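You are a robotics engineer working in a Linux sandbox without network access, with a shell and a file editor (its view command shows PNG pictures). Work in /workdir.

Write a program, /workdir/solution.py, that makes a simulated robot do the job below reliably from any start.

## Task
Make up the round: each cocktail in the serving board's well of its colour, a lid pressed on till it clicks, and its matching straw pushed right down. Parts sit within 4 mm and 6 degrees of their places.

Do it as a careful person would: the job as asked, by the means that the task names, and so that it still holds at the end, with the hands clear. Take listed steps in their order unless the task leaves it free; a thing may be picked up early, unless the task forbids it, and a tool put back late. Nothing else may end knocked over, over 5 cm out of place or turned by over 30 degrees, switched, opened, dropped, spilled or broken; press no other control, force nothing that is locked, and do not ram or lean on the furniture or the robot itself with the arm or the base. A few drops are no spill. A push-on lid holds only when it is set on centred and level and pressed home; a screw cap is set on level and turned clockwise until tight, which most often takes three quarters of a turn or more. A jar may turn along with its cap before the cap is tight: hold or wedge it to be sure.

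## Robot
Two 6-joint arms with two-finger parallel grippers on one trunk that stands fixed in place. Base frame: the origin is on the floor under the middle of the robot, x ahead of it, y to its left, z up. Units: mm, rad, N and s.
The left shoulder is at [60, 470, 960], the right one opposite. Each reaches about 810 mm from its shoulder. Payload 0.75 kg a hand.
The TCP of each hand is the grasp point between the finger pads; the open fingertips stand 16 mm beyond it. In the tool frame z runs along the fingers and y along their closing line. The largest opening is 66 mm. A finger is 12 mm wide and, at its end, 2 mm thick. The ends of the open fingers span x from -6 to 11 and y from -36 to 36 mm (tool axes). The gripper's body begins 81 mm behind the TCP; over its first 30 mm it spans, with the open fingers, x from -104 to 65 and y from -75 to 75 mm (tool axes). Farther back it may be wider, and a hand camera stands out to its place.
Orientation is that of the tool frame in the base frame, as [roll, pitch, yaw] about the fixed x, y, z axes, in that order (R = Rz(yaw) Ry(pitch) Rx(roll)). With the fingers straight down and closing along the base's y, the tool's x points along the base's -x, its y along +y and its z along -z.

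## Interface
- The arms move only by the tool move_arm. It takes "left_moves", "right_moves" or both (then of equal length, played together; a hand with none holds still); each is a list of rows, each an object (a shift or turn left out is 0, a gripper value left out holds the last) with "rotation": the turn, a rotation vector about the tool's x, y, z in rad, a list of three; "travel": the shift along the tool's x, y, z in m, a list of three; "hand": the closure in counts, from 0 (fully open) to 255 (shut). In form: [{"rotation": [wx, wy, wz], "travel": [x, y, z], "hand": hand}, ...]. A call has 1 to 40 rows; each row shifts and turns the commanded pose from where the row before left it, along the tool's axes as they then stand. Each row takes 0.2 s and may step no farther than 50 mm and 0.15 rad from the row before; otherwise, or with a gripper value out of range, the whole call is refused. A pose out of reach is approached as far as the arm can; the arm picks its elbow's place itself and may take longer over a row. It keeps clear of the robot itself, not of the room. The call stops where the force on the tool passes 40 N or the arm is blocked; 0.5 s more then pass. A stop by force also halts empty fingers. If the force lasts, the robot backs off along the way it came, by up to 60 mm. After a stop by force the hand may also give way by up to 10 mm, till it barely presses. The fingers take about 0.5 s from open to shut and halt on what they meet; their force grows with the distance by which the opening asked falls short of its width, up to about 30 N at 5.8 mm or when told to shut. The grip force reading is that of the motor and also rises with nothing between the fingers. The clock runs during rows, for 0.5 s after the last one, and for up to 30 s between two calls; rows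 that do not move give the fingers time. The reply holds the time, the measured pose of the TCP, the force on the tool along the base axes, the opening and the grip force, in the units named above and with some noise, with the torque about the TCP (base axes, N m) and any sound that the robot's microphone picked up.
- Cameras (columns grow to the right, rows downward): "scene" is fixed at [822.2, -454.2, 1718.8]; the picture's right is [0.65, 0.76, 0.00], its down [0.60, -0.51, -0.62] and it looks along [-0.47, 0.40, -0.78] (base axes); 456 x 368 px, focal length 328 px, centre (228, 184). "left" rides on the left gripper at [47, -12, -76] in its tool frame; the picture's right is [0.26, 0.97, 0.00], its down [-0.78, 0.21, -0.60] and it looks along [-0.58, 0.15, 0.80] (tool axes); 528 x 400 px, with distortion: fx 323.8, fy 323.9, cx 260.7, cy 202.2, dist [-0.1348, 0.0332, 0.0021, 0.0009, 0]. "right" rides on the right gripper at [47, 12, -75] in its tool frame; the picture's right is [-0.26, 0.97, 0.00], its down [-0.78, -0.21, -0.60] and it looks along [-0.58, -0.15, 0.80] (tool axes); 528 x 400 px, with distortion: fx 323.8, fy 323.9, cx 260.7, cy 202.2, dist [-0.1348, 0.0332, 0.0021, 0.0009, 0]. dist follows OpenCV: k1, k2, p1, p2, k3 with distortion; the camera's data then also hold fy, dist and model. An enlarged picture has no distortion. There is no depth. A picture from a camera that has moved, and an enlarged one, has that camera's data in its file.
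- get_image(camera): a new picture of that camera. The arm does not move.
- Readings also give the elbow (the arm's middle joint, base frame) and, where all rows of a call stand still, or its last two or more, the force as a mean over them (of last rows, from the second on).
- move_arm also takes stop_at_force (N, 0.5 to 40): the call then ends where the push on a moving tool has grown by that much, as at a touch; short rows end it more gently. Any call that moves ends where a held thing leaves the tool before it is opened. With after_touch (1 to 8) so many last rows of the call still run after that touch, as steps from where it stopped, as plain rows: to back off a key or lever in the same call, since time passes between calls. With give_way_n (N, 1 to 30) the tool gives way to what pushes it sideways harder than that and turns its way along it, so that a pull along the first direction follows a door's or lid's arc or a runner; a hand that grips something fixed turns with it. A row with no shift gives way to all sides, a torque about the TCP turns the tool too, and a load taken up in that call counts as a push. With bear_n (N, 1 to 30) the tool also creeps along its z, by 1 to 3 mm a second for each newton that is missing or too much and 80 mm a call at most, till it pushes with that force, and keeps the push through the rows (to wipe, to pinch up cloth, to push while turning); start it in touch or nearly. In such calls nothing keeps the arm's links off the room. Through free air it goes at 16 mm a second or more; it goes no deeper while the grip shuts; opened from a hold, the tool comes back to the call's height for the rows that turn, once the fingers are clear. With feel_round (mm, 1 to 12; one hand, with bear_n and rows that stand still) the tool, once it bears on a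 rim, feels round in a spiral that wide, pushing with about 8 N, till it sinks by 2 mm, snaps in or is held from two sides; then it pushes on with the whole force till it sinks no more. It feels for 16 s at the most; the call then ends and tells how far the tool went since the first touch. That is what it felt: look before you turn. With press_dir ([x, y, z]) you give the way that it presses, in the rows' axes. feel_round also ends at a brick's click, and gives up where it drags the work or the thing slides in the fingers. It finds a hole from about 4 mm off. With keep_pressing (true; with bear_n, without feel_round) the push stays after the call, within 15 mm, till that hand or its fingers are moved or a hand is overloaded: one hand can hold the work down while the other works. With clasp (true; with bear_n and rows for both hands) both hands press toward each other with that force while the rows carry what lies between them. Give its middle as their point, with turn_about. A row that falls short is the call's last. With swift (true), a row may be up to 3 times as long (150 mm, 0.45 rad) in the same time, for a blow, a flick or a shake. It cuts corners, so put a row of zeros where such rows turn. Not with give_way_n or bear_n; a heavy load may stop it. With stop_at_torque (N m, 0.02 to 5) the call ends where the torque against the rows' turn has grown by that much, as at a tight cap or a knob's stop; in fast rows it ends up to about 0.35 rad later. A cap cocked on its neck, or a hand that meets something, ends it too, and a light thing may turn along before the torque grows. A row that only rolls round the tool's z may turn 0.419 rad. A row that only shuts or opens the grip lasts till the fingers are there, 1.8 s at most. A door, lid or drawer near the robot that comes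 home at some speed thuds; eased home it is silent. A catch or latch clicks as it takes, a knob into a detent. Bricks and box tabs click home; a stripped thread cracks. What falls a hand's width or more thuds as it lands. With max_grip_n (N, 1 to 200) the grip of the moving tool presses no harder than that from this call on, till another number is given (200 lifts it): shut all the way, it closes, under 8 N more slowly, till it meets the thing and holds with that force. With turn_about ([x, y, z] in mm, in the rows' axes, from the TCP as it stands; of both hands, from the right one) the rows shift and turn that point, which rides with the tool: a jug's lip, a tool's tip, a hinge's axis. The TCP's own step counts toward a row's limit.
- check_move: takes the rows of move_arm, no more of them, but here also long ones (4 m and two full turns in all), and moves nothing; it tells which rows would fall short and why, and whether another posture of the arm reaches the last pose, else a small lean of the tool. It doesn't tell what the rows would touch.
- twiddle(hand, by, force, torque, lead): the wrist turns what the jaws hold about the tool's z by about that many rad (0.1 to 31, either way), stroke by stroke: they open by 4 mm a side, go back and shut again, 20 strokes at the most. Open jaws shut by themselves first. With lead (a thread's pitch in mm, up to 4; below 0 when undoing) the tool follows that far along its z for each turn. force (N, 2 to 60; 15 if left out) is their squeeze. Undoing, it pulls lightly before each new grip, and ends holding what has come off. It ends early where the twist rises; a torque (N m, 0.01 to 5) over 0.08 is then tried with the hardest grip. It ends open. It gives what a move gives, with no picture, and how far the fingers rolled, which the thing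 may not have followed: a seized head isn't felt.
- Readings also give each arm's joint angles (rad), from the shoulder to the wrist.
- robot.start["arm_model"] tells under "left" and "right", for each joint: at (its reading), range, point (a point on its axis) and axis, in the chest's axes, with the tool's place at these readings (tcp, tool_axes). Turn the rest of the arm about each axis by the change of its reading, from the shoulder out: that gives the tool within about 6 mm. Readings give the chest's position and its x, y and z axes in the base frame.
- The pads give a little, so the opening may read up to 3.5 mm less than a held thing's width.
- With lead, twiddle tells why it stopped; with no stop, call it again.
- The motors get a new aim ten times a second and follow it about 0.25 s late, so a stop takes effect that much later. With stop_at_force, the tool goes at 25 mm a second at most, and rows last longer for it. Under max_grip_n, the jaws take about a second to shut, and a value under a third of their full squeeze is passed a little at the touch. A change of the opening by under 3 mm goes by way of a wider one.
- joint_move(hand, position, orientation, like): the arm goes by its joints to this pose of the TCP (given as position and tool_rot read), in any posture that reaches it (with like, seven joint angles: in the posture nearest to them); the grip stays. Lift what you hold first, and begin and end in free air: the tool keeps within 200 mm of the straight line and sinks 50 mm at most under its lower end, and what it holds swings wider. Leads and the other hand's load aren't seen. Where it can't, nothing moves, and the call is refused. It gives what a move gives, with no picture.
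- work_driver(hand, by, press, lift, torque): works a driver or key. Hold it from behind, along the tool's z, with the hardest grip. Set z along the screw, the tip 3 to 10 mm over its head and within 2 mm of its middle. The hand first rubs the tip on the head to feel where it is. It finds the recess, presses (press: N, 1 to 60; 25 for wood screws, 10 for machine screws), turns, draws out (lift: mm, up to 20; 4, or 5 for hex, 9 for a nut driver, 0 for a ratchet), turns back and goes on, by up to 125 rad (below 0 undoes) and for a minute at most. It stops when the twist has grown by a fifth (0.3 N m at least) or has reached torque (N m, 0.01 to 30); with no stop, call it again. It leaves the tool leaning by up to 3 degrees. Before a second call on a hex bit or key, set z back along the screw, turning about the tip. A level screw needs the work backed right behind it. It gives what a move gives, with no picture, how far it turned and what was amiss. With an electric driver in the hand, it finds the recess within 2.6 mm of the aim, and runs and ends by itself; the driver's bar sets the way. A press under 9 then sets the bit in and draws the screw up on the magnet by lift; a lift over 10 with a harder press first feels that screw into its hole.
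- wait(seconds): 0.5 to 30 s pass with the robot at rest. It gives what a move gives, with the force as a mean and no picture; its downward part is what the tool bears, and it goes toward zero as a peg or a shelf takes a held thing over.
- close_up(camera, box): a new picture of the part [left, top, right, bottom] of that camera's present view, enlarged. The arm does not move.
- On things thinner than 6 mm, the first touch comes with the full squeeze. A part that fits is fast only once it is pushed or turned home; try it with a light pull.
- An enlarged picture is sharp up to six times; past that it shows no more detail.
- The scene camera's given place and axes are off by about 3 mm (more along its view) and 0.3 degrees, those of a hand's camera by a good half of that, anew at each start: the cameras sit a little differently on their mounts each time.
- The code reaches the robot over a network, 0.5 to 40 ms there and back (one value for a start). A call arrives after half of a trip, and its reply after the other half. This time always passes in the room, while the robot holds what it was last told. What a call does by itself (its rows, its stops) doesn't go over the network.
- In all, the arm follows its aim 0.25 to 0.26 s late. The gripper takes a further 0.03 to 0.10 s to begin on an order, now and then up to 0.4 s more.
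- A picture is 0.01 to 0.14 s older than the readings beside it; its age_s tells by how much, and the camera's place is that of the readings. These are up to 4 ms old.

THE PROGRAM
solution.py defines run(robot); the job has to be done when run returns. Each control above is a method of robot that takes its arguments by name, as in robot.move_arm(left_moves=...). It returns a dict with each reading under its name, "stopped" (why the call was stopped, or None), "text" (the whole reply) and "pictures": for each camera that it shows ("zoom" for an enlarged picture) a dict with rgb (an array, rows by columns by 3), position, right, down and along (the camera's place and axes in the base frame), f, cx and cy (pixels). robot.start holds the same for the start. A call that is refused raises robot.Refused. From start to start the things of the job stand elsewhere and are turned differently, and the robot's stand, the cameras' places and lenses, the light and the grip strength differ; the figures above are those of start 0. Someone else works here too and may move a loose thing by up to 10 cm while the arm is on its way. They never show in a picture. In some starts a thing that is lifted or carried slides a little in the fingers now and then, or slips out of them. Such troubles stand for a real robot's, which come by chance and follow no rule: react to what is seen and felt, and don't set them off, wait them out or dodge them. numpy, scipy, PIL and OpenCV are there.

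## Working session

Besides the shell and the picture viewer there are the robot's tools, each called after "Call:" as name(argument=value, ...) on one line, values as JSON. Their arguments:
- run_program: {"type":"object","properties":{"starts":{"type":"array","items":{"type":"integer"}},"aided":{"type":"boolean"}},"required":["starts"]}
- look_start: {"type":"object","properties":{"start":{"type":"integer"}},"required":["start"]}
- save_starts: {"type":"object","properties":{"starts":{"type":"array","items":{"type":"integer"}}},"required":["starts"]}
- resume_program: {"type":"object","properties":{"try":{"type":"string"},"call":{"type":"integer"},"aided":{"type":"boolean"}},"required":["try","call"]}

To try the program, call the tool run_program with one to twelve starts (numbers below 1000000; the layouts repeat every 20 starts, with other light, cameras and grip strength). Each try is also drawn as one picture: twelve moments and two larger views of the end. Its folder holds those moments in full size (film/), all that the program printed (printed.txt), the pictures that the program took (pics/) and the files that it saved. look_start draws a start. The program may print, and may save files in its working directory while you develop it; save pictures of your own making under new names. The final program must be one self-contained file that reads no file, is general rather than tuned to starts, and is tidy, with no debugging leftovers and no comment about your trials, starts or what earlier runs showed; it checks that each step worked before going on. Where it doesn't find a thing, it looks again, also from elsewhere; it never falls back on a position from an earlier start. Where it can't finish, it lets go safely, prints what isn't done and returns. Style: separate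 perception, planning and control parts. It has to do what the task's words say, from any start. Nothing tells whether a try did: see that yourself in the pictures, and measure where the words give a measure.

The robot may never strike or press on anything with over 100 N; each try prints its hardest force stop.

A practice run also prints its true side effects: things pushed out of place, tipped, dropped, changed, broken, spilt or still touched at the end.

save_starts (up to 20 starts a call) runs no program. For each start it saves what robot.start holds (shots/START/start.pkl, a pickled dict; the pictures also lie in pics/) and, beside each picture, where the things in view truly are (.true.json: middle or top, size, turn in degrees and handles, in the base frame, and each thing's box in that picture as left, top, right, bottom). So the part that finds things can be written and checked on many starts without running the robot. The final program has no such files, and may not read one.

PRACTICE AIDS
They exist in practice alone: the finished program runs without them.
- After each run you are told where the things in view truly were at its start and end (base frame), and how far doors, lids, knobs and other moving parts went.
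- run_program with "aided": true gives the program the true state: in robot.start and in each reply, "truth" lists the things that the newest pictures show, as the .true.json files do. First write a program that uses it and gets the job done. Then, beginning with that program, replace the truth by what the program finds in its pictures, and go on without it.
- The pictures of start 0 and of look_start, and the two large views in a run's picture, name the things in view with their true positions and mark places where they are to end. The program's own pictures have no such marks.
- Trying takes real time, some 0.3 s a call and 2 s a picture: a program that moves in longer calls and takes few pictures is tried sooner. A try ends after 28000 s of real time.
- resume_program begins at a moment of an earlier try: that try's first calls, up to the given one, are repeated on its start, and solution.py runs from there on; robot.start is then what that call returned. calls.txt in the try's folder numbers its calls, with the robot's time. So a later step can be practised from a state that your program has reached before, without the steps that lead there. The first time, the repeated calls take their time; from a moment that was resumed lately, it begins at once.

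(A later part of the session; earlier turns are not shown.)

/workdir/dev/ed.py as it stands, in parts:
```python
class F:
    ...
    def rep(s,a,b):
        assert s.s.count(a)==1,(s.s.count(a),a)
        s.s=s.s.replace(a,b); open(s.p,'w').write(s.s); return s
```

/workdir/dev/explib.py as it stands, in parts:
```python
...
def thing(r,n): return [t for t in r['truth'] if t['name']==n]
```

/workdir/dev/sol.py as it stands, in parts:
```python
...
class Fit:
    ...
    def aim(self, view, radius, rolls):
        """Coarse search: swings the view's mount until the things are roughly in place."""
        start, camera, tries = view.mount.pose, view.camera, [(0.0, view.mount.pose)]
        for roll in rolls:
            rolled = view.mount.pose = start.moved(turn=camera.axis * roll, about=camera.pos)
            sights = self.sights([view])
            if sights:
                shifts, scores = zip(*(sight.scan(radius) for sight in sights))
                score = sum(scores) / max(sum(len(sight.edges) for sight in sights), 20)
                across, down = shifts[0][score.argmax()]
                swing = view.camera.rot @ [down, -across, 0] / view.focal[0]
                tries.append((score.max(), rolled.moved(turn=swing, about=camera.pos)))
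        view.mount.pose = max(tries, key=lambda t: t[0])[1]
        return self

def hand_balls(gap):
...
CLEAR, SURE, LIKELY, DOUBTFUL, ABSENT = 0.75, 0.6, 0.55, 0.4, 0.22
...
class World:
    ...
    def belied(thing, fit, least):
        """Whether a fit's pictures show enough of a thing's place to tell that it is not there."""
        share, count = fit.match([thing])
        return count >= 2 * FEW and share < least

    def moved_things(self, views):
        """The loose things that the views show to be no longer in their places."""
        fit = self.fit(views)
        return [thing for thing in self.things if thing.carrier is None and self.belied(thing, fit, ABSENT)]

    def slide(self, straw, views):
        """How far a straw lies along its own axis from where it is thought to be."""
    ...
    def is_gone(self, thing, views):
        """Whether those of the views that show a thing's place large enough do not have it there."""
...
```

```bash
cd /workdir; sed -n 168,445p src/b_vision.py
```

```text
    def pick(self, keep):
        return Edges(*(getattr(self, f)[keep] for f in self.FIELDS))

    def placed(self, pose):
        return Edges(pose.apply(self.points), self.along @ pose.rot.T, self.inward @ pose.rot.T,
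                     self.contrast, self.band)

    @classmethod
    def join(cls, parts):
        return cls(*(np.concatenate([getattr(p, f) for p in parts]) for f in cls.FIELDS))


def toward(chroma, background=(0.0, 0.0)):
    return unit([0.0, chroma[0] - background[0], chroma[1] - background[1]])


def ring(radius, z, count, centre=(0, 0), middle=0.0, spread=math.pi, **look):
    """Edge samples on a level circle, or on its arc within `spread` of the bearing `middle`."""
    angle = middle + spread * ((np.arange(count) + 0.5) * 2 / count - 1)
    out = np.column_stack([np.cos(angle), np.sin(angle), np.zeros(count)])
    return Edges(out * radius + [centre[0], centre[1], z], np.cross(UP, out), -out, **look)


def segment(a, b, count, inward, **look):
    a, b = np.asarray(a, float), np.asarray(b, float)
    share = (np.arange(count)[:, None] + 0.5) / count
    return Edges(a + share * (b - a), unit(b - a), inward, **look)


def rectangle(centre, size, z, spacing, **look):
    corners = [np.array([centre[0] + sx * size[0] / 2, centre[1] + sy * size[1] / 2, z])
               for sx, sy in ((-1, -1), (1, -1), (1, 1), (-1, 1))]
    return Edges.join([segment(a, b, max(2, round(norm(b - a) / spacing)), np.cross(UP, unit(b - a)), **look)
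                       for a, b in zip(corners, corners[1:] + corners[:1])])


def flanks(eye, radii, heights, count, **look):
    """The two outlines that an upright cone shows to an eye."""
    slope = (radii[1] - radii[0]) / (heights[1] - heights[0])
    at_eye = radii[0] + slope * (eye[2] - heights[0])
    swing = math.acos(np.clip(at_eye / max(norm(eye[:2]), 1e-6), -1, 1))
    outs = [heading(bearing(eye) + side * swing) for side in (-1, 1)]
    return Edges.join([segment(out * radii[0] + UP * heights[0], out * radii[1] + UP * heights[1],
                               count, -out, **look) for out in outs])


def cone_hides(points, eye, radii, heights):
    """Which points an upright cone hides from an eye; all in the cone's own frame."""
    ray = eye - points
    climb = np.where(np.abs(ray[:, 2]) < 1e-6, 1e-6, ray[:, 2])
    ends = np.sort((np.array(heights)[:, None] - points[:, 2]) / climb, 0)
    first, last = np.maximum(ends[0], 0), np.minimum(ends[1], 1)
    nearest = -(points[:, :2] * ray[:, :2]).sum(1) / np.maximum((ray[:, :2] ** 2).sum(1), 1e-9)
    hidden = np.zeros(len(points), bool)
    for share in (np.clip(nearest, first, last), first, last):
        at = points + share[:, None] * ray
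        hidden |= np.hypot(at[:, 0], at[:, 1]) < np.interp(at[:, 2], heights, radii)
    return hidden & (first < last)


def box_hides(points, eye, size):
    ray = eye - points
    ray = np.where(np.abs(ray) < 1e-6, 1e-6, ray)
    low = (np.array([-size[0] / 2, -size[1] / 2, 0]) + 0.3 - points) / ray
    high = (np.array([size[0] / 2, size[1] / 2, size[2]]) - 0.3 - points) / ray
    return np.maximum(np.minimum(low, high).max(1), 0) < np.minimum(np.maximum(low, high).min(1), 1)


def balls_hide(points, eye, balls):
    """Which points are hidden by balls, given as rows of x, y, z and radius."""
    ray = eye - points
    to_ball = balls[None, :, :3] - points[:, None]
    share = np.clip(np.einsum("nbk,nk->nb", to_ball, ray) / (ray ** 2).sum(1)[:, None], 0, 1)
    miss = np.linalg.norm(to_ball - share[..., None] * ray[:, None], axis=-1)
    return (miss < balls[:, 3]).any(1)


class Thing(Mount):
    """A thing of the job. Its origin is in the middle of its foot and its z runs up through it.

    Its bulk is a block or upright cones (radii, heights); the `clear` cones hide nothing.
    """

    cones = ()
    block = None
    clear = ()

    def __init__(self, pose, colour=None):
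        super().__init__(pose)
        self.colour = colour

    def __str__(self):
        return " ".join(filter(None, (self.colour, type(self).__name__.lower())))

    def outline(self, eye):
        """The edges that an eye may see; both in the thing's own frame."""
        raise NotImplementedError

    def likeness(self, view):
        """How well a view has the thing's own colours where the thing is put: 0 to 1."""
        return 1.0

    def hides(self, points, eye, margin):
        points, eye = self.pose.local(points), self.pose.local(eye)
        hidden = box_hides(points, eye, self.block) if self.block else np.zeros(len(points), bool)
        for radii, heights in self.cones:
            hidden |= cone_hides(points, eye, np.add(radii, margin), np.add(heights, (-margin, margin)))
        return hidden

    @property
    def height(self):
        return self.block[2] if self.block else max(heights[1] for _, heights in self.cones + self.clear)

    @property
    def balls(self):
        """Balls that fill a round thing, in its own frame."""
        rims = [(ring(radius - 4, z, 1 if radius < 5 else 12).points)
                for radii, heights in self.cones + self.clear
                for z in np.linspace(heights[0] + 4, heights[1] - 4, 1 + int(np.ptp(heights) / 10))
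                for radius in [np.interp(z, heights, radii)]]
        return np.column_stack([np.vstack(rims), np.full(sum(map(len, rims)), 4.0)])

    def distance(self, points):
        """How far points are from the thing's bulk; negative inside it."""
        points = self.pose.local(points)
        beyond = [np.abs(points - UP * self.block[2] / 2) - np.divide(self.block, 2)] if self.block else []
        for radii, heights in self.cones + self.clear:
            beyond.append(np.column_stack([
                np.hypot(points[:, 0], points[:, 1]) - np.interp(points[:, 2], heights, radii),
                np.maximum(heights[0] - points[:, 2], points[:, 2] - heights[1])]))
        return np.min([np.linalg.norm(np.maximum(b, 0), axis=1) + np.minimum(b.max(1), 0) for b in beyond], 0)


class Board(Thing):
    """The serving board: x runs along its row of wells, the labels lie on its -y side."""

    block = BOARD_SIZE
    SLOTS = (np.arange(4) - 1.5) * WELL_PITCH

    def __init__(self, pose, order=COLOURS):
        super().__init__(pose)
        self.arrange(order)

    def arrange(self, order):
        """Sets the colours of the wells, in their order along x."""
        self.order = tuple(order)
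        top = BOARD_SIZE[2]
        parts = [rectangle((0, 0), BOARD_SIZE, top, 12.0, contrast=toward(WOOD))]
        for x, colour in zip(self.SLOTS, self.order):
            parts.append(rectangle((x, LABEL_OFFSET), LABEL_SIZE, top + LABEL_RISE, 6.0,
                                   contrast=toward(CHROMA[colour], WOOD)))
            parts.append(ring(WELL_RADIUS, top, 24, (x, WELL_OFFSET)))
        self.edges = Edges.join(parts)

    def outline(self, eye):
        outer = np.abs(np.abs(self.edges.points[:, :2]) - np.array(BOARD_SIZE[:2]) / 2).min(1) < 0.1
        facing = ((eye - self.edges.points) * self.edges.inward).sum(1) < 0
        contrast = np.where((outer & facing)[:, None], [1.0, 0, 0], self.edges.contrast)
        return Edges(self.edges.points, self.edges.along, self.edges.inward, contrast)

    def well(self, colour):
        """The middle of a well's floor, in the board's frame."""
        return np.array([self.SLOTS[self.order.index(colour)], WELL_OFFSET, WELL_FLOOR])


class Stand(Thing):
    """The straws' stand: x runs along its row of holes."""

    block = STAND_SIZE
    SLOTS = (np.arange(4) - 1.5) * STAND_PITCH

    def likeness(self, view):
        """Its long edges fit anywhere along it, but only its true place has wood on top and none past the ends."""
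        def wood(xs, z):
            return view.at(view.tint("wood"), self.pose.apply(spots(xs, (-15, 15), [z]))).mean()

        top = STAND_SIZE[2]
        past = max(min(wood([end, end * 1.1], z) for z in (0, top)) for end in (-82, 82))
        return wood(np.linspace(-66, 66, 12), top) * (1 - 0.5 * past)

    def outline(self, eye):
        top = rectangle((0, 0), STAND_SIZE, STAND_SIZE[2], 6.0, contrast=toward(WOOD))
        foot = rectangle((0, 0), STAND_SIZE, 0.0, 6.0, contrast=toward(WOOD))
        facing = -(unit(eye - top.points) * top.inward).sum(1)
        top.contrast = np.where(facing[:, None] > 0, 0.0, top.contrast)
        foot.inward = np.broadcast_to(UP, foot.points.shape)
        return Edges.join([top, foot.pick(facing > 0.15)])


class Cup(Thing):
    cones = (((CUP_FOOT_RADIUS - 1.5, DRINK_RADII[1]), (DRINK_FLOOR, DRINK_LEVEL)),)
    clear = (((CUP_FOOT_RADIUS, CUP_RIM_RADIUS), (0.0, CUP_HEIGHT)),)

    def likeness(self, view):
        return view.at(view.tint(self.colour), self.pose.apply(ring(16, DRINK_LEVEL, 12).points)).mean()

    def outline(self, eye):
        look = {"contrast": toward(CHROMA[self.colour])}
        near = bearing(eye)
        foot = ring(DRINK_RADII[0], DRINK_FLOOR, 12, middle=near, spread=1.1, **look)
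        foot.inward = foot.inward + UP
        return Edges.join([
            ring(CUP_RIM_RADIUS - 1, CUP_HEIGHT - 1, 72, band=1.15),
            ring(DRINK_RADII[1], DRINK_LEVEL, 16, middle=near + math.pi, spread=1.3, **look),
            flanks(eye, DRINK_RADII, (DRINK_FLOOR, DRINK_LEVEL), 14, **look), foot])


class Lid(Thing):
    cones = (((LID_RADIUS,) * 2, (0.0, LID_SKIRT)), ((SPOUT_RADIUS,) * 2, (LID_SKIRT, LID_HEIGHT)))

    def likeness(self, view):
        """Unlike glassware, it is an even disc with a dark mouth."""
        mouth, disc = (view.at(view.lab, self.pose.apply(ring(radius, z, 24).points))[:, 0]
                       for radius, z in ((2, LID_HEIGHT), (24, LID_SKIRT)))
        light = np.median(disc)
        return float(mouth.mean() < 0.66 * light and np.median(np.abs(disc - light)) < 0.06 * light)

    def outline(self, eye):
        near = bearing(eye)
        return Edges.join([
            ring(LID_RADIUS, LID_SKIRT, 64),
            ring(LID_RADIUS, 0.0, 20, middle=near, spread=1.3),
            flanks(eye, (LID_RADIUS,) * 2, (1.0, LID_SKIRT - 1), 2),
            ring(SPOUT_RADIUS, LID_HEIGHT, 16),
            ring(SPOUT_MOUTH, LID_HEIGHT, 16, contrast=(-1, 0, 0)),
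            ring(SPOUT_RADIUS, LID_SKIRT, 8, middle=near, spread=1.3),
            flanks(eye, (SPOUT_RADIUS,) * 2, (LID_SKIRT + 1, LID_HEIGHT - 1), 4)])


class Straw(Thing):
    cones = (((STRAW_RADIUS,) * 2, (0.0, STRAW_LENGTH)),)

    def likeness(self, view):
        bare = np.linspace(97 if isinstance(self.carrier, Lid) else 42, STRAW_LENGTH - 3, 20)
        return view.at(view.tint(self.colour), self.pose.apply(bare[:, None] * UP)).mean()

    def outline(self, eye):
        look = {"contrast": toward(CHROMA[self.colour])}
        near = bearing(eye)
        foot = ring(STRAW_RADIUS, 0.0, 7, middle=near + math.pi * (eye[2] < 0), spread=1.0, **look)
        top = ring(STRAW_RADIUS, STRAW_LENGTH, 7, middle=near + math.pi * (eye[2] > STRAW_LENGTH),
                   spread=1.0, **look)
        foot.inward, top.inward = np.broadcast_to(UP, (7, 3)), np.broadcast_to(-UP, (7, 3))
        return Edges.join([flanks(eye, (STRAW_RADIUS,) * 2, (2.0, STRAW_LENGTH - 2), 36, **look), foot, top])


class Fingers(Thing):
    """A hand's open fingers, in its tool frame."""

    def outline(self, eye):
        parts = []
        for flip in ((1, 1, 1), (1, -1, 1)):
            corners = np.multiply(FINGER_CORNERS, flip)
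            inward = np.multiply(((-1, 0, 0), (0, 0, -1), (0, 1, 0)), flip)
            parts += [segment(*line, contrast=(-1, 0, 0)) for line in zip(corners, corners[1:], (20, 10, 24), inward)]
        return Edges.join(parts)


class Sight:
    """The edges of one thing that one view should show, and their search in the picture."""

    def __init__(self, view, thing, blockers):
        self.view, self.thing = view, thing
        eye = view.camera.pos
        edges = thing.outline(thing.pose.local(eye)).placed(thing.pose)
        edges = edges.pick(view.shows(view.project(edges.points), 3))
        hidden = thing.hides(edges.points, eye, -0.5) | view.screened(edges.points)
        for other in blockers:
            if other is not thing and not hidden.all():
                hidden |= other.hides(edges.points, eye, 1.0)
        self.edges = edges.pick(~hidden)
        self.pixels = view.project(self.edges.points)
        self.tangent = unit(view.project(self.edges.points + 0.05 * self.edges.along) - self.pixels)
        normal = self.tangent[:, ::-1] * [1, -1]
        inward = view.project(self.edges.points + 0.05 * self.edges.inward) - self.pixels
        self.normal = normal * np.where((normal * inward).sum(1) < 0, -1, 1)[:, None]
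        self.scale = view.scale(self.edges.points)
```

```bash
cd /workdir/dev; python3 - <<'EOF'
from ed import F
F('src/d_find.py').rep('''        return [thing for thing in self.things if thing.carrier is None and self.belied(thing, fit, ABSENT)]
''','''        return [thing for thing in self.things
                if thing.carrier is None and self.belied(thing, fit, ABSENT) and self.is_gone(thing, views)]
''')
F('src/b_vision.py').rep('''        view.mount.pose = max(tries, key=lambda t: t[0])[1]
        return self
''','''        view.mount.pose = max(tries, key=first)[1]
        return self

''')
EOF
cd /workdir; dev/build.sh; awk 'length>120' dev/sol.py; python -m pyflakes dev/sol.py 2>&1 | head; python -m pycodestyle --max-line-length=120 dev/sol.py 2>&1 | head; grep -n -B3 "^def hand_balls" dev/sol.py; grep -n "first, last" dev/sol.py
python - <<'EOF'
import re,ast,collections
s=open('/workdir/dev/sol.py').read()
t=ast.parse(s)
names=set()
for n in ast.walk(t):
    if isinstance(n,(ast.FunctionDef,ast.ClassDef)): names.add(n.name)
    if isinstance(n,ast.Name) and isinstance(n.ctx,ast.Store): names.add(n.id)
    if isinstance(n,ast.Attribute) and isinstance(n.ctx,ast.Store): names.add(n.attr)
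    if isinstance(n,ast.alias): names.add((n.asname or n.name))
print([n for n in names if len(re.findall(r'\b'+re.escape(n)+r'\b',s))<2])
EOF
```

```text
python3.13: No module named pyflakes
python3.13: No module named pycodestyle
783-        return self
784-
785-
786:def hand_balls(gap):
413:    first, last = np.maximum(ends[0], 0), np.minimum(ends[1], 1)
416:    for share in (np.clip(nearest, first, last), first, last):
['__len__', 'run', '__matmul__']
```

```bash
cd /workdir/dev; python3 - <<'EOF'
from ed import F
f=F('src/b_vision.py')
f.rep('''    first, last = np.maximum(ends[0], 0), np.minimum(ends[1], 1)''','''    begin, end = np.maximum(ends[0], 0), np.minimum(ends[1], 1)''')
f.rep('''    for share in (np.clip(nearest, first, last), first, last):''','''    for share in (np.clip(nearest, begin, end), begin, end):''')
f.rep('''    return hidden & (first < last)''','''    return hidden & (begin < end)''')
EOF
cd /workdir; dev/build.sh; cp dev/sol.py solution.py; rm -rf src_v6; cp -r src src_v6; md5sum solution.py; cd /tmp; python -c "import sys;sys.path.insert(0,'/workdir');import solution;print('ok')"; grep -nE "open\(|_log|_S\[|truth|debug" /workdir/solution.py
```

```text
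9beb8edd8a06901764965e6a58f9ab8a  solution.py
ok
```

Call:
run_program(starts=[83,84,85,86,87,88,89,90,91,92,93,94])

```text
start 83: the program ran to its end; ended at 692 s after 529 calls; force stops 0; side effects: none; picture: runs/030_start83/film.png
truly, at the start (base frame, mm): serving board middle [440.0, 14.0, 864.0], turned -90.0 degrees; teal cocktail middle [453.0, -219.0, 889.0], turned 39.0 degrees; teal straw middle [429.0, 475.0, 926.0], turned -94.0 degrees; yellow cocktail middle [363.0, -324.0, 889.0], turned -12.0 degrees; yellow straw middle [361.0, 480.0, 926.0], turned -94.0 degrees; red cocktail middle [451.0, -427.0, 889.0], turned -106.0 degrees; red straw middle [463.0, 472.0, 926.0], turned -94.0 degrees; purple cocktail middle [332.0, -219.0, 889.0], turned 127.0 degrees; purple straw middle [395.0, 477.0, 926.0], turned -94.0 degrees; cup lid middle [316.0, 216.0, 862.0], turned -1.0 degrees; cup lid middle [346.0, 360.0, 862.0], turned 170.0 degrees; cup lid middle [471.0, 253.0, 862.0], turned 103.0 degrees; cup lid middle [465.0, 362.0, 862.0], turned -98.0 degrees; jigger middle [590.0, 220.0, 894.0], turned -90.0 degrees; straw stand middle [412.0, 476.0, 870.0], turned -4.0 degrees; sponge middle [590.0, 380.0, 866.0]
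truly, at the end (base frame, mm): serving board middle [440.0, 14.0, 864.0], turned -90.0 degrees; teal cocktail middle [450.0, 144.0, 895.0], turned 86.0 degrees; teal straw middle [449.0, 144.0, 930.0], turned -139.0 degrees; yellow cocktail middle [451.0, 58.0, 895.0], turned -14.0 degrees; yellow straw middle [451.0, 59.0, 930.0], turned -147.0 degrees; red cocktail middle [451.0, -30.0, 895.0], turned -63.0 degrees; red straw middle [451.0, -30.0, 930.0], turned -137.0 degrees; purple cocktail middle [450.0, -116.0, 895.0], turned 126.0 degrees; purple straw middle [450.0, -116.0, 930.0], turned 144.0 degrees; cup lid middle [450.0, -116.0, 940.0], turned -42.0 degrees; cup lid middle [450.0, 144.0, 940.0], turned 152.0 degrees; cup lid middle [451.0, -30.0, 940.0], turned 79.0 degrees; cup lid middle [451.0, 58.0, 940.0], turned -130.0 degrees; straw stand middle [411.0, 476.0, 870.0], turned -4.0 degrees; tall glass middle [430.0, 670.0, 925.0], turned -90.0 degrees; shaker lid middle [630.0, 550.0, 1004.0], turned -90.0 degrees

start 84: the program ran to its end; ended at 727 s after 574 calls; force stops 0; side effects: none; picture: runs/030_start84/film.png
truly, at the start (base frame, mm): serving board middle [467.0, -49.0, 864.0], turned -97.0 degrees; teal cocktail middle [463.0, -281.0, 889.0], turned -104.0 degrees; teal straw middle [464.0, 395.0, 926.0], turned -96.0 degrees; yellow cocktail middle [389.0, -409.0, 889.0], turned 78.0 degrees; yellow straw middle [396.0, 402.0, 926.0], turned -96.0 degrees; red cocktail middle [508.0, -384.0, 889.0], turned -46.0 degrees; red straw middle [498.0, 392.0, 926.0], turned -96.0 degrees; purple cocktail middle [367.0, -307.0, 889.0], turned 83.0 degrees; purple straw middle [430.0, 399.0, 926.0],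 turned -96.0 degrees; cup lid middle [392.0, 186.0, 862.0], turned -89.0 degrees; cup lid middle [389.0, 297.0, 862.0], turned -102.0 degrees; cup lid middle [559.0, 199.0, 862.0], turned -100.0 degrees; cup lid middle [510.0, 297.0, 862.0], turned -88.0 degrees; straw stand middle [447.0, 397.0, 870.0], turned -6.0 degrees; plastic cup middle [615.0, -60.0, 887.0], turned 30.0 degrees; jigger middle [640.0, 170.0, 894.0], turned -90.0 degrees
truly, at the end (base frame, mm): serving board middle [466.0, -48.0, 864.0], turned -97.0 degrees; teal cocktail middle [491.0, 78.0, 895.0], turned -59.0 degrees; teal straw middle [491.0, 78.0, 930.0], turned -127.0 degrees; yellow cocktail middle [483.0, -7.0, 895.0], turned 127.0 degrees; yellow straw middle [483.0, -6.0, 930.0], turned -152.0 degrees; red cocktail middle [471.0, -93.0, 895.0], turned -10.0 degrees; red straw middle [471.0, -93.0, 930.0], turned 137.0 degrees; purple cocktail middle [462.0, -178.0, 895.0], turned 91.0 degrees; purple straw middle [462.0, -178.0, 930.0], turned -180.0 degrees; cup lid middle [462.0, -178.0, 940.0], turned -125.0 degrees; cup lid middle [471.0, -93.0, 940.0], turned -158.0 degrees; cup lid middle [483.0, -7.0, 940.0], turned -139.0 degrees; cup lid middle [491.0, 78.0, 940.0], turned -129.0 degrees; straw stand middle [446.0, 398.0, 870.0], turned -6.0 degrees; tall glass middle [480.0, 620.0, 925.0], turned -90.0 degrees; tumbler middle [420.0, 760.0, 896.0], turned -90.0 degrees

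start 85: the program ran to its end; ended at 710 s after 530 calls; force stops 0; side effects: none; picture: runs/030_start85/film.png
truly, at the start (base frame, mm): serving board middle [477.0, -46.0, 864.0], turned -90.0 degrees; teal cocktail middle [524.0, -276.0, 889.0], turned -93.0 degrees; teal straw middle [473.0, 435.0, 926.0], turned -86.0 degrees; yellow cocktail middle [430.0, -497.0, 889.0], turned 59.0 degrees; yellow straw middle [405.0, 431.0, 926.0], turned -86.0 degrees; red cocktail middle [519.0, -372.0, 889.0], turned -14.0 degrees; red straw middle [507.0, 438.0, 926.0], turned -86.0 degrees; purple cocktail middle [380.0, -305.0, 889.0], turned 33.0 degrees; purple straw middle [439.0, 433.0, 926.0], turned -86.0 degrees; cup lid middle [395.0, 200.0, 862.0], turned -106.0 degrees; cup lid middle [395.0, 339.0, 862.0], turned -73.0 degrees; cup lid middle [520.0, 183.0, 862.0], turned -74.0 degrees; cup lid middle [510.0, 311.0, 862.0], turned -27.0 degrees; straw stand middle [456.0, 434.0, 870.0], turned 4.0 degrees; plastic cup middle [615.0, -60.0, 887.0], turned 30.0 degrees; jigger middle [640.0, 170.0, 894.0], turned -90.0 degrees
truly, at the end (base frame, mm): serving board middle [477.0, -46.0, 864.0], turned -90.0 degrees; teal cocktail middle [486.0, 82.0, 895.0], turned -25.0 degrees; teal straw middle [486.0, 82.0, 930.0], turned -121.0 degrees; yellow cocktail middle [487.0, -2.0, 895.0], turned 129.0 degrees; yellow straw middle [487.0, -2.0, 930.0], turned -147.0 degrees; red cocktail middle [487.0, -89.0, 895.0], turned 16.0 degrees; red straw middle [487.0, -89.0, 930.0], turned 159.0 degrees; purple cocktail middle [488.0, -176.0, 895.0], turned 40.0 degrees; purple straw middle [488.0, -176.0, 930.0], turned 145.0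 degrees; cup lid middle [487.0, -2.0, 940.0], turned -86.0 degrees; cup lid middle [486.0, 82.0, 940.0], turned -105.0 degrees; cup lid middle [487.0, -89.0, 940.0], turned -66.0 degrees; cup lid middle [488.0, -176.0, 940.0], turned -85.0 degrees; straw stand middle [455.0, 434.0, 870.0], turned 3.0 degrees; tall glass middle [480.0, 620.0, 925.0], turned -90.0 degrees; shaker lid middle [680.0, 500.0, 1004.0], turned -90.0 degrees

start 86: the program ran to its end; ended at 683 s after 505 calls; force stops 0; side effects: none; picture: runs/030_start86/film.png
truly, at the start (base frame, mm): serving board middle [379.0, -36.0, 864.0], turned -91.0 degrees; teal cocktail middle [372.0, -264.0, 889.0], turned -15.0 degrees; teal straw middle [343.0, 426.0, 926.0], turned -104.0 degrees; yellow cocktail middle [269.0, -324.0, 889.0], turned -106.0 degrees; yellow straw middle [277.0, 442.0, 926.0], turned -104.0 degrees; red cocktail middle [356.0, -424.0, 889.0], turned -47.0 degrees; red straw middle [376.0, 418.0, 926.0], turned -104.0 degrees; purple cocktail middle [267.0, -231.0, 889.0], turned -6.0 degrees; purple straw middle [310.0, 434.0, 926.0], turned -104.0 degrees; cup lid middle [296.0, 203.0, 862.0], turned -82.0 degrees; cup lid middle [296.0, 330.0, 862.0], turned 25.0 degrees; cup lid middle [435.0, 204.0, 862.0], turned 13.0 degrees; cup lid middle [400.0, 301.0, 862.0], turned -96.0 degrees; sponge middle [540.0, 330.0, 866.0]; straw stand middle [327.0, 430.0, 870.0], turned -14.0 degrees; jigger middle [540.0, 170.0, 894.0], turned -90.0 degrees
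truly, at the end (base frame, mm): serving board middle [379.0, -36.0, 864.0], turned -91.0 degrees; teal cocktail middle [390.0, 93.0, 895.0], turned 49.0 degrees; teal straw middle [389.0, 93.0, 930.0], turned -152.0 degrees; yellow cocktail middle [389.0, 8.0, 895.0], turned -85.0 degrees; yellow straw middle [389.0, 9.0, 930.0], turned -160.0 degrees; red cocktail middle [389.0, -80.0, 895.0], turned 5.0 degrees; red straw middle [390.0, -80.0, 930.0], turned 156.0 degrees; purple cocktail middle [388.0, -166.0, 895.0], turned -14.0 degrees; purple straw middle [388.0, -167.0, 930.0], turned 134.0 degrees; cup lid middle [388.0, -166.0, 940.0], turned -82.0 degrees; cup lid middle [390.0, 93.0, 940.0], turned 8.0 degrees; cup lid middle [389.0, -80.0, 940.0], turned 10.0 degrees; cup lid middle [389.0, 8.0, 940.0], turned -123.0 degrees; straw stand middle [327.0, 431.0, 870.0], turned -13.0 degrees; tall glass middle [380.0, 620.0, 925.0], turned -90.0 degrees; shaker lid middle [580.0, 500.0, 1004.0], turned -90.0 degrees
Trouble: the teal cup is not where it was

start 87: the program ran to its end; ended at 624 s after 490 calls; force stops 0; side effects: none; picture: runs/030_start87/film.png
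truly, at the start (base frame, mm): serving board middle [394.0, 11.0, 864.0], turned -90.0 degrees; teal cocktail middle [515.0, -176.0, 889.0], turned -81.0 degrees; teal straw middle [419.0, 442.0, 926.0], turned -121.0 degrees; yellow cocktail middle [340.0, -393.0, 889.0], turned 129.0 degrees; yellow straw middle [360.0, 477.0, 926.0], turned -121.0 degrees; red cocktail middle [453.0, -311.0, 889.0], turned 14.0 degrees; red straw middle [448.0, 425.0, 926.0], turned -121.0 degrees; purple cocktail middle [349.0, -217.0, 889.0], turned 56.0 degrees; purple straw middle [390.0, 460.0, 926.0], turned -121.0 degrees; cup lid middle [408.0, 242.0, 862.0], turned -101.0 degrees; cup lid middle [362.0, 341.0, 862.0], turned -93.0 degrees; cup lid middle [510.0, 250.0, 862.0], turned 85.0 degrees; cup lid middle [451.0, 346.0, 862.0], turned -90.0 degrees; straw stand middle [404.0, 451.0, 870.0], turned -31.0 degrees; plastic cup middle [565.0, -10.0, 887.0], turned 30.0 degrees; jigger middle [590.0, 220.0, 894.0], turned -90.0 degrees
truly, at the end (base frame, mm): serving board middle [394.0, 11.0, 864.0], turned -90.0 degrees; teal cocktail middle [405.0, 141.0, 895.0], turned -11.0 degrees; teal straw middle [405.0, 141.0, 930.0], turned -161.0 degrees; yellow cocktail middle [403.0, 54.0, 895.0], turned 168.0 degrees; yellow straw middle [403.0, 54.0, 930.0], turned 170.0 degrees; red cocktail middle [404.0, -31.0, 895.0], turned 45.0 degrees; red straw middle [404.0, -32.0, 930.0], turned -150.0 degrees; purple cocktail middle [405.0, -118.0, 895.0], turned 71.0 degrees; purple straw middle [405.0, -119.0, 930.0], turned 143.0 degrees; cup lid middle [403.0, 54.0, 940.0], turned -118.0 degrees; cup lid middle [405.0, -118.0, 940.0], turned -159.0 degrees;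 cup lid middle [404.0, -31.0, 940.0], turned 56.0 degrees; cup lid middle [405.0, 141.0, 940.0], turned -147.0 degrees; straw stand middle [403.0, 452.0, 870.0], turned -32.0 degrees; tall glass middle [430.0, 670.0, 925.0], turned -90.0 degrees; shaker lid middle [630.0, 550.0, 1004.0], turned -90.0 degrees

start 88: the program ran to its end; ended at 688 s after 510 calls; force stops 0; side effects: none; picture: runs/030_start88/film.png
truly, at the start (base frame, mm): serving board middle [391.0, -58.0, 864.0], turned -88.0 degrees; teal cocktail middle [412.0, -279.0, 889.0], turned -90.0 degrees; teal straw middle [320.0, 421.0, 926.0], turned -81.0 degrees; yellow cocktail middle [276.0, -326.0, 889.0], turned 39.0 degrees; yellow straw middle [253.0, 411.0, 926.0], turned -81.0 degrees; red cocktail middle [389.0, -413.0, 889.0], turned 13.0 degrees; red straw middle [353.0, 426.0, 926.0], turned -81.0 degrees; purple cocktail middle [280.0, -146.0, 889.0], turned -17.0 degrees; purple straw middle [286.0, 416.0, 926.0], turned -81.0 degrees; cup lid middle [281.0, 200.0, 862.0], turned -87.0 degrees; cup lid middle [286.0, 334.0, 862.0], turned -95.0 degrees; cup lid middle [380.0, 181.0, 862.0], turned -116.0 degrees; cup lid middle [374.0, 301.0, 862.0], turned 90.0 degrees; shaker lid middle [580.0, 500.0, 1004.0], turned -90.0 degrees; sponge middle [540.0, 330.0, 866.0]; shaker tin middle [580.0, 500.0, 920.0], turned -90.0 degrees
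truly, at the end (base frame, mm): serving board middle [391.0, -58.0, 864.0], turned -88.0 degrees; teal cocktail middle [398.0, 72.0, 895.0], turned -81.0 degrees; teal straw middle [398.0, 72.0, 930.0], turned -122.0 degrees; yellow cocktail middle [400.0, -14.0, 895.0], turned 57.0 degrees; yellow straw middle [401.0, -13.0, 930.0], turned -125.0 degrees; red cocktail middle [403.0, -101.0, 895.0], turned 60.0 degrees; red straw middle [403.0, -101.0, 930.0], turned 151.0 degrees; purple cocktail middle [405.0, -187.0, 895.0], turned -33.0 degrees; purple straw middle [404.0, -187.0, 930.0], turned 151.0 degrees; cup lid middle [405.0, -187.0, 940.0], turned -140.0 degrees; cup lid middle [398.0, 72.0, 940.0], turned -165.0 degrees; cup lid middle [403.0, -101.0, 940.0], turned -105.0 degrees; cup lid middle [400.0, -14.0, 940.0], turned 56.0 degrees; straw stand middle [301.0, 419.0, 870.0], turned 10.0 degrees; tall glass middle [380.0, 620.0, 925.0], turned -90.0 degrees; shaker lid middle [580.0, 500.0, 1004.0], turned -90.0 degrees

start 89: the program ran to its end; ended at 707 s after 574 calls; force stops 0; side effects: none; picture: runs/030_start89/film.png
truly, at the start (base frame, mm): serving board middle [441.0, 26.0, 864.0], turned -90.0 degrees; teal cocktail middle [463.0, -244.0, 889.0], turned -12.0 degrees; teal straw middle [430.0, 440.0, 926.0], turned -77.0 degrees; yellow cocktail middle [368.0, -389.0, 889.0], turned -8.0 degrees; yellow straw middle [363.0, 425.0, 926.0], turned -77.0 degrees; red cocktail middle [462.0, -390.0, 889.0], turned -58.0 degrees; red straw middle [463.0, 448.0, 926.0], turned -77.0 degrees; purple cocktail middle [360.0, -283.0, 889.0], turned -103.0 degrees; purple straw middle [397.0, 433.0, 926.0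], turned -77.0 degrees; cup lid middle [313.0, 24.0, 862.0], turned -100.0 degrees; cup lid middle [357.0, 346.0, 862.0], turned -90.0 degrees; cup lid middle [332.0, 210.0, 862.0], turned -75.0 degrees; cup lid middle [468.0, 344.0, 862.0], turned -94.0 degrees; plastic cup middle [565.0, -10.0, 887.0], turned 30.0 degrees; jigger middle [590.0, 220.0, 894.0], turned -90.0 degrees; straw stand middle [413.0, 437.0, 870.0], turned 13.0 degrees
truly, at the end (base frame, mm): serving board middle [441.0, 26.0, 864.0], turned -90.0 degrees; teal cocktail middle [451.0, 155.0, 895.0], turned 38.0 degrees; teal straw middle [451.0, 156.0, 930.0], turned -114.0 degrees; yellow cocktail middle [451.0, 69.0, 895.0], turned 51.0 degrees; yellow straw middle [451.0, 70.0, 930.0], turned -118.0 degrees; red cocktail middle [451.0, -17.0, 895.0], turned -10.0 degrees; red straw middle [451.0, -17.0, 930.0], turned 146.0 degrees; purple cocktail middle [453.0, -104.0, 895.0], turned -91.0 degrees; purple straw middle [453.0, -103.0, 930.0], turned -180.0 degrees; cup lid middle [451.0, -17.0, 940.0], turned -114.0 degrees; cup lid middle [451.0, 155.0, 940.0], turned -135.0 degrees; cup lid middle [453.0, -104.0, 940.0], turned -57.0 degrees; cup lid middle [451.0, 69.0, 940.0], turned -122.0 degrees; straw stand middle [412.0, 438.0, 870.0], turned 13.0 degrees; tall glass middle [430.0, 670.0, 925.0], turned -90.0 degrees; shaker lid middle [630.0, 550.0, 1004.0], turned -90.0 degrees

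start 90: the program ran to its end; ended at 724 s after 551 calls; force stops 0; side effects: none; picture: runs/030_start90/film.png
truly, at the start (base frame, mm): serving board middle [436.0, -44.0, 864.0], turned -90.0 degrees; teal cocktail middle [446.0, -298.0, 889.0], turned -77.0 degrees; teal straw middle [486.0, 411.0, 926.0], turned -92.0 degrees; yellow cocktail middle [318.0, -325.0, 889.0], turned -71.0 degrees; yellow straw middle [418.0, 414.0, 926.0], turned -92.0 degrees; red cocktail middle [444.0, -395.0, 889.0], turned -60.0 degrees; red straw middle [520.0, 409.0, 926.0], turned -92.0 degrees; purple cocktail middle [329.0, -194.0, 889.0], turned 167.0 degrees; purple straw middle [452.0, 412.0, 926.0], turned -92.0 degrees; cup lid middle [341.0, 219.0, 862.0], turned 79.0 degrees; cup lid middle [334.0, 328.0, 862.0], turned 97.0 degrees; cup lid middle [458.0, 197.0, 862.0], turned 120.0 degrees; cup lid middle [467.0, 302.0, 862.0], turned -94.0 degrees; straw stand middle [469.0, 412.0, 870.0], turned -2.0 degrees; jigger middle [590.0, 170.0, 894.0], turned -90.0 degrees; plastic cup middle [565.0, -60.0, 887.0], turned 30.0 degrees
truly, at the end (base frame, mm): serving board middle [436.0, -44.0, 864.0], turned -90.0 degrees; teal cocktail middle [447.0, 86.0, 895.0], turned 4.0 degrees; teal straw middle [446.0, 87.0, 930.0], turned -129.0 degrees; yellow cocktail middle [448.0, -2.0, 895.0], turned -51.0 degrees; yellow straw middle [447.0, -1.0, 930.0], turned -145.0 degrees; red cocktail middle [447.0, -88.0, 895.0], turned -17.0 degrees; red straw middle [447.0, -89.0, 930.0], turned 151.0 degrees; purple cocktail middle [446.0, -172.0, 895.0], turned 158.0 degrees; purple straw middle [446.0, -172.0, 930.0], turned 151.0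 degrees; cup lid middle [447.0, 86.0, 940.0], turned 77.0 degrees; cup lid middle [447.0, -88.0, 940.0], turned 39.0 degrees; cup lid middle [448.0, -2.0, 940.0], turned 106.0 degrees; cup lid middle [446.0, -172.0, 940.0], turned -153.0 degrees; straw stand middle [467.0, 412.0, 870.0], turned -2.0 degrees; tall glass middle [430.0, 620.0, 925.0], turned -90.0 degrees; shaker lid middle [630.0, 500.0, 1004.0], turned -90.0 degrees

start 91: the program ran to its end; ended at 728 s after 560 calls; force stops 0; side effects: none; picture: runs/030_start91/film.png
truly, at the start (base frame, mm): serving board middle [383.0, -50.0, 864.0], turned -88.0 degrees; teal cocktail middle [415.0, -281.0, 889.0], turned 96.0 degrees; teal straw middle [362.0, 419.0, 926.0], turned -103.0 degrees; yellow cocktail middle [319.0, -463.0, 889.0], turned 12.0 degrees; yellow straw middle [296.0, 435.0, 926.0], turned -103.0 degrees; red cocktail middle [414.0, -452.0, 889.0], turned 16.0 degrees; red straw middle [395.0, 411.0, 926.0], turned -103.0 degrees; purple cocktail middle [296.0, -332.0, 889.0], turned -71.0 degrees; purple straw middle [329.0, 427.0, 926.0], turned -103.0 degrees; cup lid middle [277.0, 72.0, 862.0], turned 179.0 degrees; cup lid middle [297.0, 257.0, 862.0], turned 110.0 degrees; cup lid middle [456.0, 203.0, 862.0], turned -2.0 degrees; cup lid middle [429.0, 323.0, 862.0], turned -81.0 degrees; jigger middle [540.0, 170.0, 894.0], turned -90.0 degrees; straw stand middle [346.0, 423.0, 870.0], turned -13.0 degrees; sponge middle [540.0, 330.0, 866.0]
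truly, at the end (base frame, mm): serving board middle [383.0, -50.0, 864.0], turned -88.0 degrees; teal cocktail middle [388.0, 78.0, 895.0], turned 97.0 degrees; teal straw middle [388.0, 78.0, 930.0], turned -144.0 degrees; yellow cocktail middle [391.0, -7.0, 895.0], turned 65.0 degrees; yellow straw middle [391.0, -7.0, 930.0], turned -160.0 degrees; red cocktail middle [395.0, -94.0, 895.0], turned 60.0 degrees; red straw middle [395.0, -94.0, 930.0], turned 145.0 degrees; purple cocktail middle [397.0, -180.0, 895.0], turned -61.0 degrees; purple straw middle [397.0, -180.0, 930.0], turned -175.0 degrees; cup lid middle [391.0, -7.0, 940.0], turned 165.0 degrees; cup lid middle [395.0, -94.0, 940.0], turned 61.0 degrees; cup lid middle [397.0, -180.0, 940.0], turned -45.0 degrees; cup lid middle [388.0, 78.0, 940.0], turned -109.0 degrees; straw stand middle [345.0, 422.0, 870.0], turned -13.0 degrees; tall glass middle [380.0, 620.0, 925.0], turned -90.0 degrees; shaker lid middle [580.0, 500.0, 1004.0], turned -90.0 degrees

start 92: the program ran to its end; ended at 700 s after 533 calls; force stops 0; side effects: none; picture: runs/030_start92/film.png
truly, at the start (base frame, mm): serving board middle [473.0, 1.0, 864.0], turned -87.0 degrees; teal cocktail middle [523.0, -242.0, 889.0], turned -73.0 degrees; teal straw middle [497.0, 467.0, 926.0], turned -103.0 degrees; yellow cocktail middle [429.0, -463.0, 889.0], turned 162.0 degrees; yellow straw middle [431.0, 482.0, 926.0], turned -103.0 degrees; red cocktail middle [523.0, -356.0, 889.0], turned -1.0 degrees; purple cocktail middle [397.0, -229.0, 889.0], turned 13.0 degrees; cup lid middle [376.0, 227.0, 862.0], turned -93.0 degrees; cup lid middle [382.0, 329.0, 862.0], turned -41.0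 degrees; cup lid middle [542.0, 242.0, 862.0], turned 24.0 degrees; cup lid middle [513.0, 355.0, 862.0], turned -90.0 degrees; jigger middle [640.0, 220.0, 894.0], turned -90.0 degrees; straw stand middle [481.0, 471.0, 870.0], turned -13.0 degrees; sponge middle [640.0, 380.0, 866.0]; plastic cup middle [615.0, -10.0, 887.0], turned 30.0 degrees; plastic cup middle [670.0, 70.0, 887.0], turned -10.0 degrees
truly, at the end (base frame, mm): serving board middle [472.0, 1.0, 864.0], turned -87.0 degrees; teal cocktail middle [477.0, 132.0, 895.0], turned -25.0 degrees; teal straw middle [476.0, 132.0, 930.0], turned -143.0 degrees; yellow cocktail middle [481.0, 45.0, 895.0], turned -119.0 degrees; yellow straw middle [480.0, 45.0, 930.0], turned -160.0 degrees; red cocktail middle [484.0, -40.0, 895.0], turned 32.0 degrees; red straw middle [484.0, -40.0, 930.0], turned 168.0 degrees; purple cocktail middle [488.0, -127.0, 895.0], turned 22.0 degrees; purple straw middle [488.0, -126.0, 930.0], turned -179.0 degrees; cup lid middle [481.0, 45.0, 940.0], turned -100.0 degrees; cup lid middle [477.0, 132.0, 940.0], turned -54.0 degrees; cup lid middle [484.0, -40.0, 940.0], turned 19.0 degrees; cup lid middle [488.0, -127.0, 940.0], turned -151.0 degrees; straw stand middle [479.0, 473.0, 870.0], turned -14.0 degrees; tall glass middle [480.0, 670.0, 925.0], turned -90.0 degrees; coaster middle [630.0, -420.0, 853.0], turned -90.0 degrees

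start 93: the program ran to its end; ended at 771 s after 582 calls; force stops 0; side effects: none; picture: runs/030_start93/film.png
truly, at the start (base frame, mm): serving board middle [375.0, -40.0, 864.0], turned -90.0 degrees; teal cocktail middle [415.0, -297.0, 889.0], turned -168.0 degrees; teal straw middle [344.0, 409.0, 926.0], turned -109.0 degrees; yellow cocktail middle [283.0, -375.0, 889.0], turned -35.0 degrees; yellow straw middle [280.0, 431.0, 926.0], turned -109.0 degrees; red cocktail middle [427.0, -483.0, 889.0], turned -170.0 degrees; red straw middle [376.0, 398.0, 926.0], turned -109.0 degrees; purple cocktail middle [279.0, -276.0, 889.0], turned 24.0 degrees; purple straw middle [312.0, 420.0, 926.0], turned -109.0 degrees; cup lid middle [297.0, 183.0, 862.0], turned -97.0 degrees; cup lid middle [291.0, 316.0, 862.0], turned -87.0 degrees; cup lid middle [406.0, 194.0, 862.0], turned -148.0 degrees; cup lid middle [392.0, 313.0, 862.0], turned -86.0 degrees; plastic cup middle [515.0, -60.0, 887.0], turned 30.0 degrees; straw stand middle [328.0, 415.0, 870.0], turned -19.0 degrees; jigger middle [540.0, 170.0, 894.0], turned -90.0 degrees
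truly, at the end (base frame, mm): serving board middle [374.0, -41.0, 864.0], turned -90.0 degrees; teal cocktail middle [385.0, 87.0, 895.0], turned -166.0 degrees; teal straw middle [385.0, 88.0, 930.0], turned -149.0 degrees; yellow cocktail middle [384.0, 2.0, 895.0], turned -3.0 degrees; yellow straw middle [385.0, 2.0, 930.0], turned -155.0 degrees; red cocktail middle [386.0, -85.0, 895.0], turned -119.0 degrees; red straw middle [386.0, -85.0, 930.0], turned 150.0 degrees; purple cocktail middle [384.0, -171.0, 895.0], turned 25.0 degrees; purple straw middle [385.0, -171.0, 930.0], turned -164.0 degrees; cup lid middle [384.0, -171.0, 940.0], turned -137.0 degrees; cup lid middle [386.0, -85.0, 940.0], turned -142.0 degrees; cup lid middle [384.0, 2.0, 940.0], turned -159.0 degrees; cup lid middle [385.0, 87.0, 940.0], turned -100.0 degrees; straw stand middle [326.0, 415.0, 870.0], turned -19.0 degrees; tall glass middle [380.0, 620.0, 925.0], turned -90.0 degrees; shaker lid middle [580.0, 500.0, 1004.0], turned -90.0 degrees
Trouble: the lid near the yellow cup is not where it was
Trouble: the lid is not where it was

start 94: the program ran to its end; ended at 729 s after 559 calls; force stops 0; side effects: none; picture: runs/030_start94/film.png
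truly, at the start (base frame, mm): serving board middle [416.0, -135.0, 864.0], turned -93.0 degrees; teal cocktail middle [439.0, -384.0, 889.0], turned -79.0 degrees; teal straw middle [454.0, 297.0, 926.0], turned -106.0 degrees; yellow cocktail middle [347.0, -499.0, 889.0], turned -63.0 degrees; yellow straw middle [389.0, 316.0, 926.0], turned -106.0 degrees; red cocktail middle [462.0, -544.0, 889.0], turned 72.0 degrees; red straw middle [487.0, 288.0, 926.0], turned -106.0 degrees; purple cocktail middle [325.0, -390.0, 889.0], turned 25.0 degrees; purple straw middle [422.0, 307.0, 926.0], turned -106.0 degrees; cup lid middle [335.0, 108.0, 862.0], turned -93.0 degrees; cup lid middle [320.0, 199.0, 862.0], turned -80.0 degrees; cup lid middle [444.0, 102.0, 862.0], turned -97.0 degrees; cup lid middle [456.0, 198.0, 862.0], turned -105.0 degrees; tumbler middle [370.0, 660.0, 896.0], turned -90.0 degrees; tall glass middle [430.0, 520.0, 925.0], turned -90.0 degrees; plastic cup middle [565.0, -160.0, 887.0], turned 30.0 degrees
truly, at the end (base frame, mm): serving board middle [416.0, -135.0, 864.0], turned -93.0 degrees; teal cocktail middle [433.0, -8.0, 895.0], turned -40.0 degrees; teal straw middle [433.0, -7.0, 930.0], turned -145.0 degrees; yellow cocktail middle [430.0, -93.0, 895.0], turned -12.0 degrees; yellow straw middle [429.0, -93.0, 930.0], turned -156.0 degrees; red cocktail middle [424.0, -179.0, 895.0], turned 123.0 degrees; red straw middle [424.0, -180.0, 930.0], turned -163.0 degrees; purple cocktail middle [420.0, -264.0, 895.0], turned 48.0 degrees; purple straw middle [419.0, -264.0, 930.0], turned -169.0 degrees; cup lid middle [430.0, -93.0, 940.0], turned -114.0 degrees; cup lid middle [424.0, -179.0, 940.0], turned -129.0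 degrees; cup lid middle [420.0, -264.0, 940.0], turned -141.0 degrees; cup lid middle [433.0, -8.0, 940.0], turned -141.0 degrees; tall glass middle [430.0, 520.0, 925.0], turned -90.0 degrees; straw stand middle [439.0, 305.0, 870.0], turned -15.0 degrees; tumbler middle [370.0, 660.0, 896.0], turned -90.0 degrees
```

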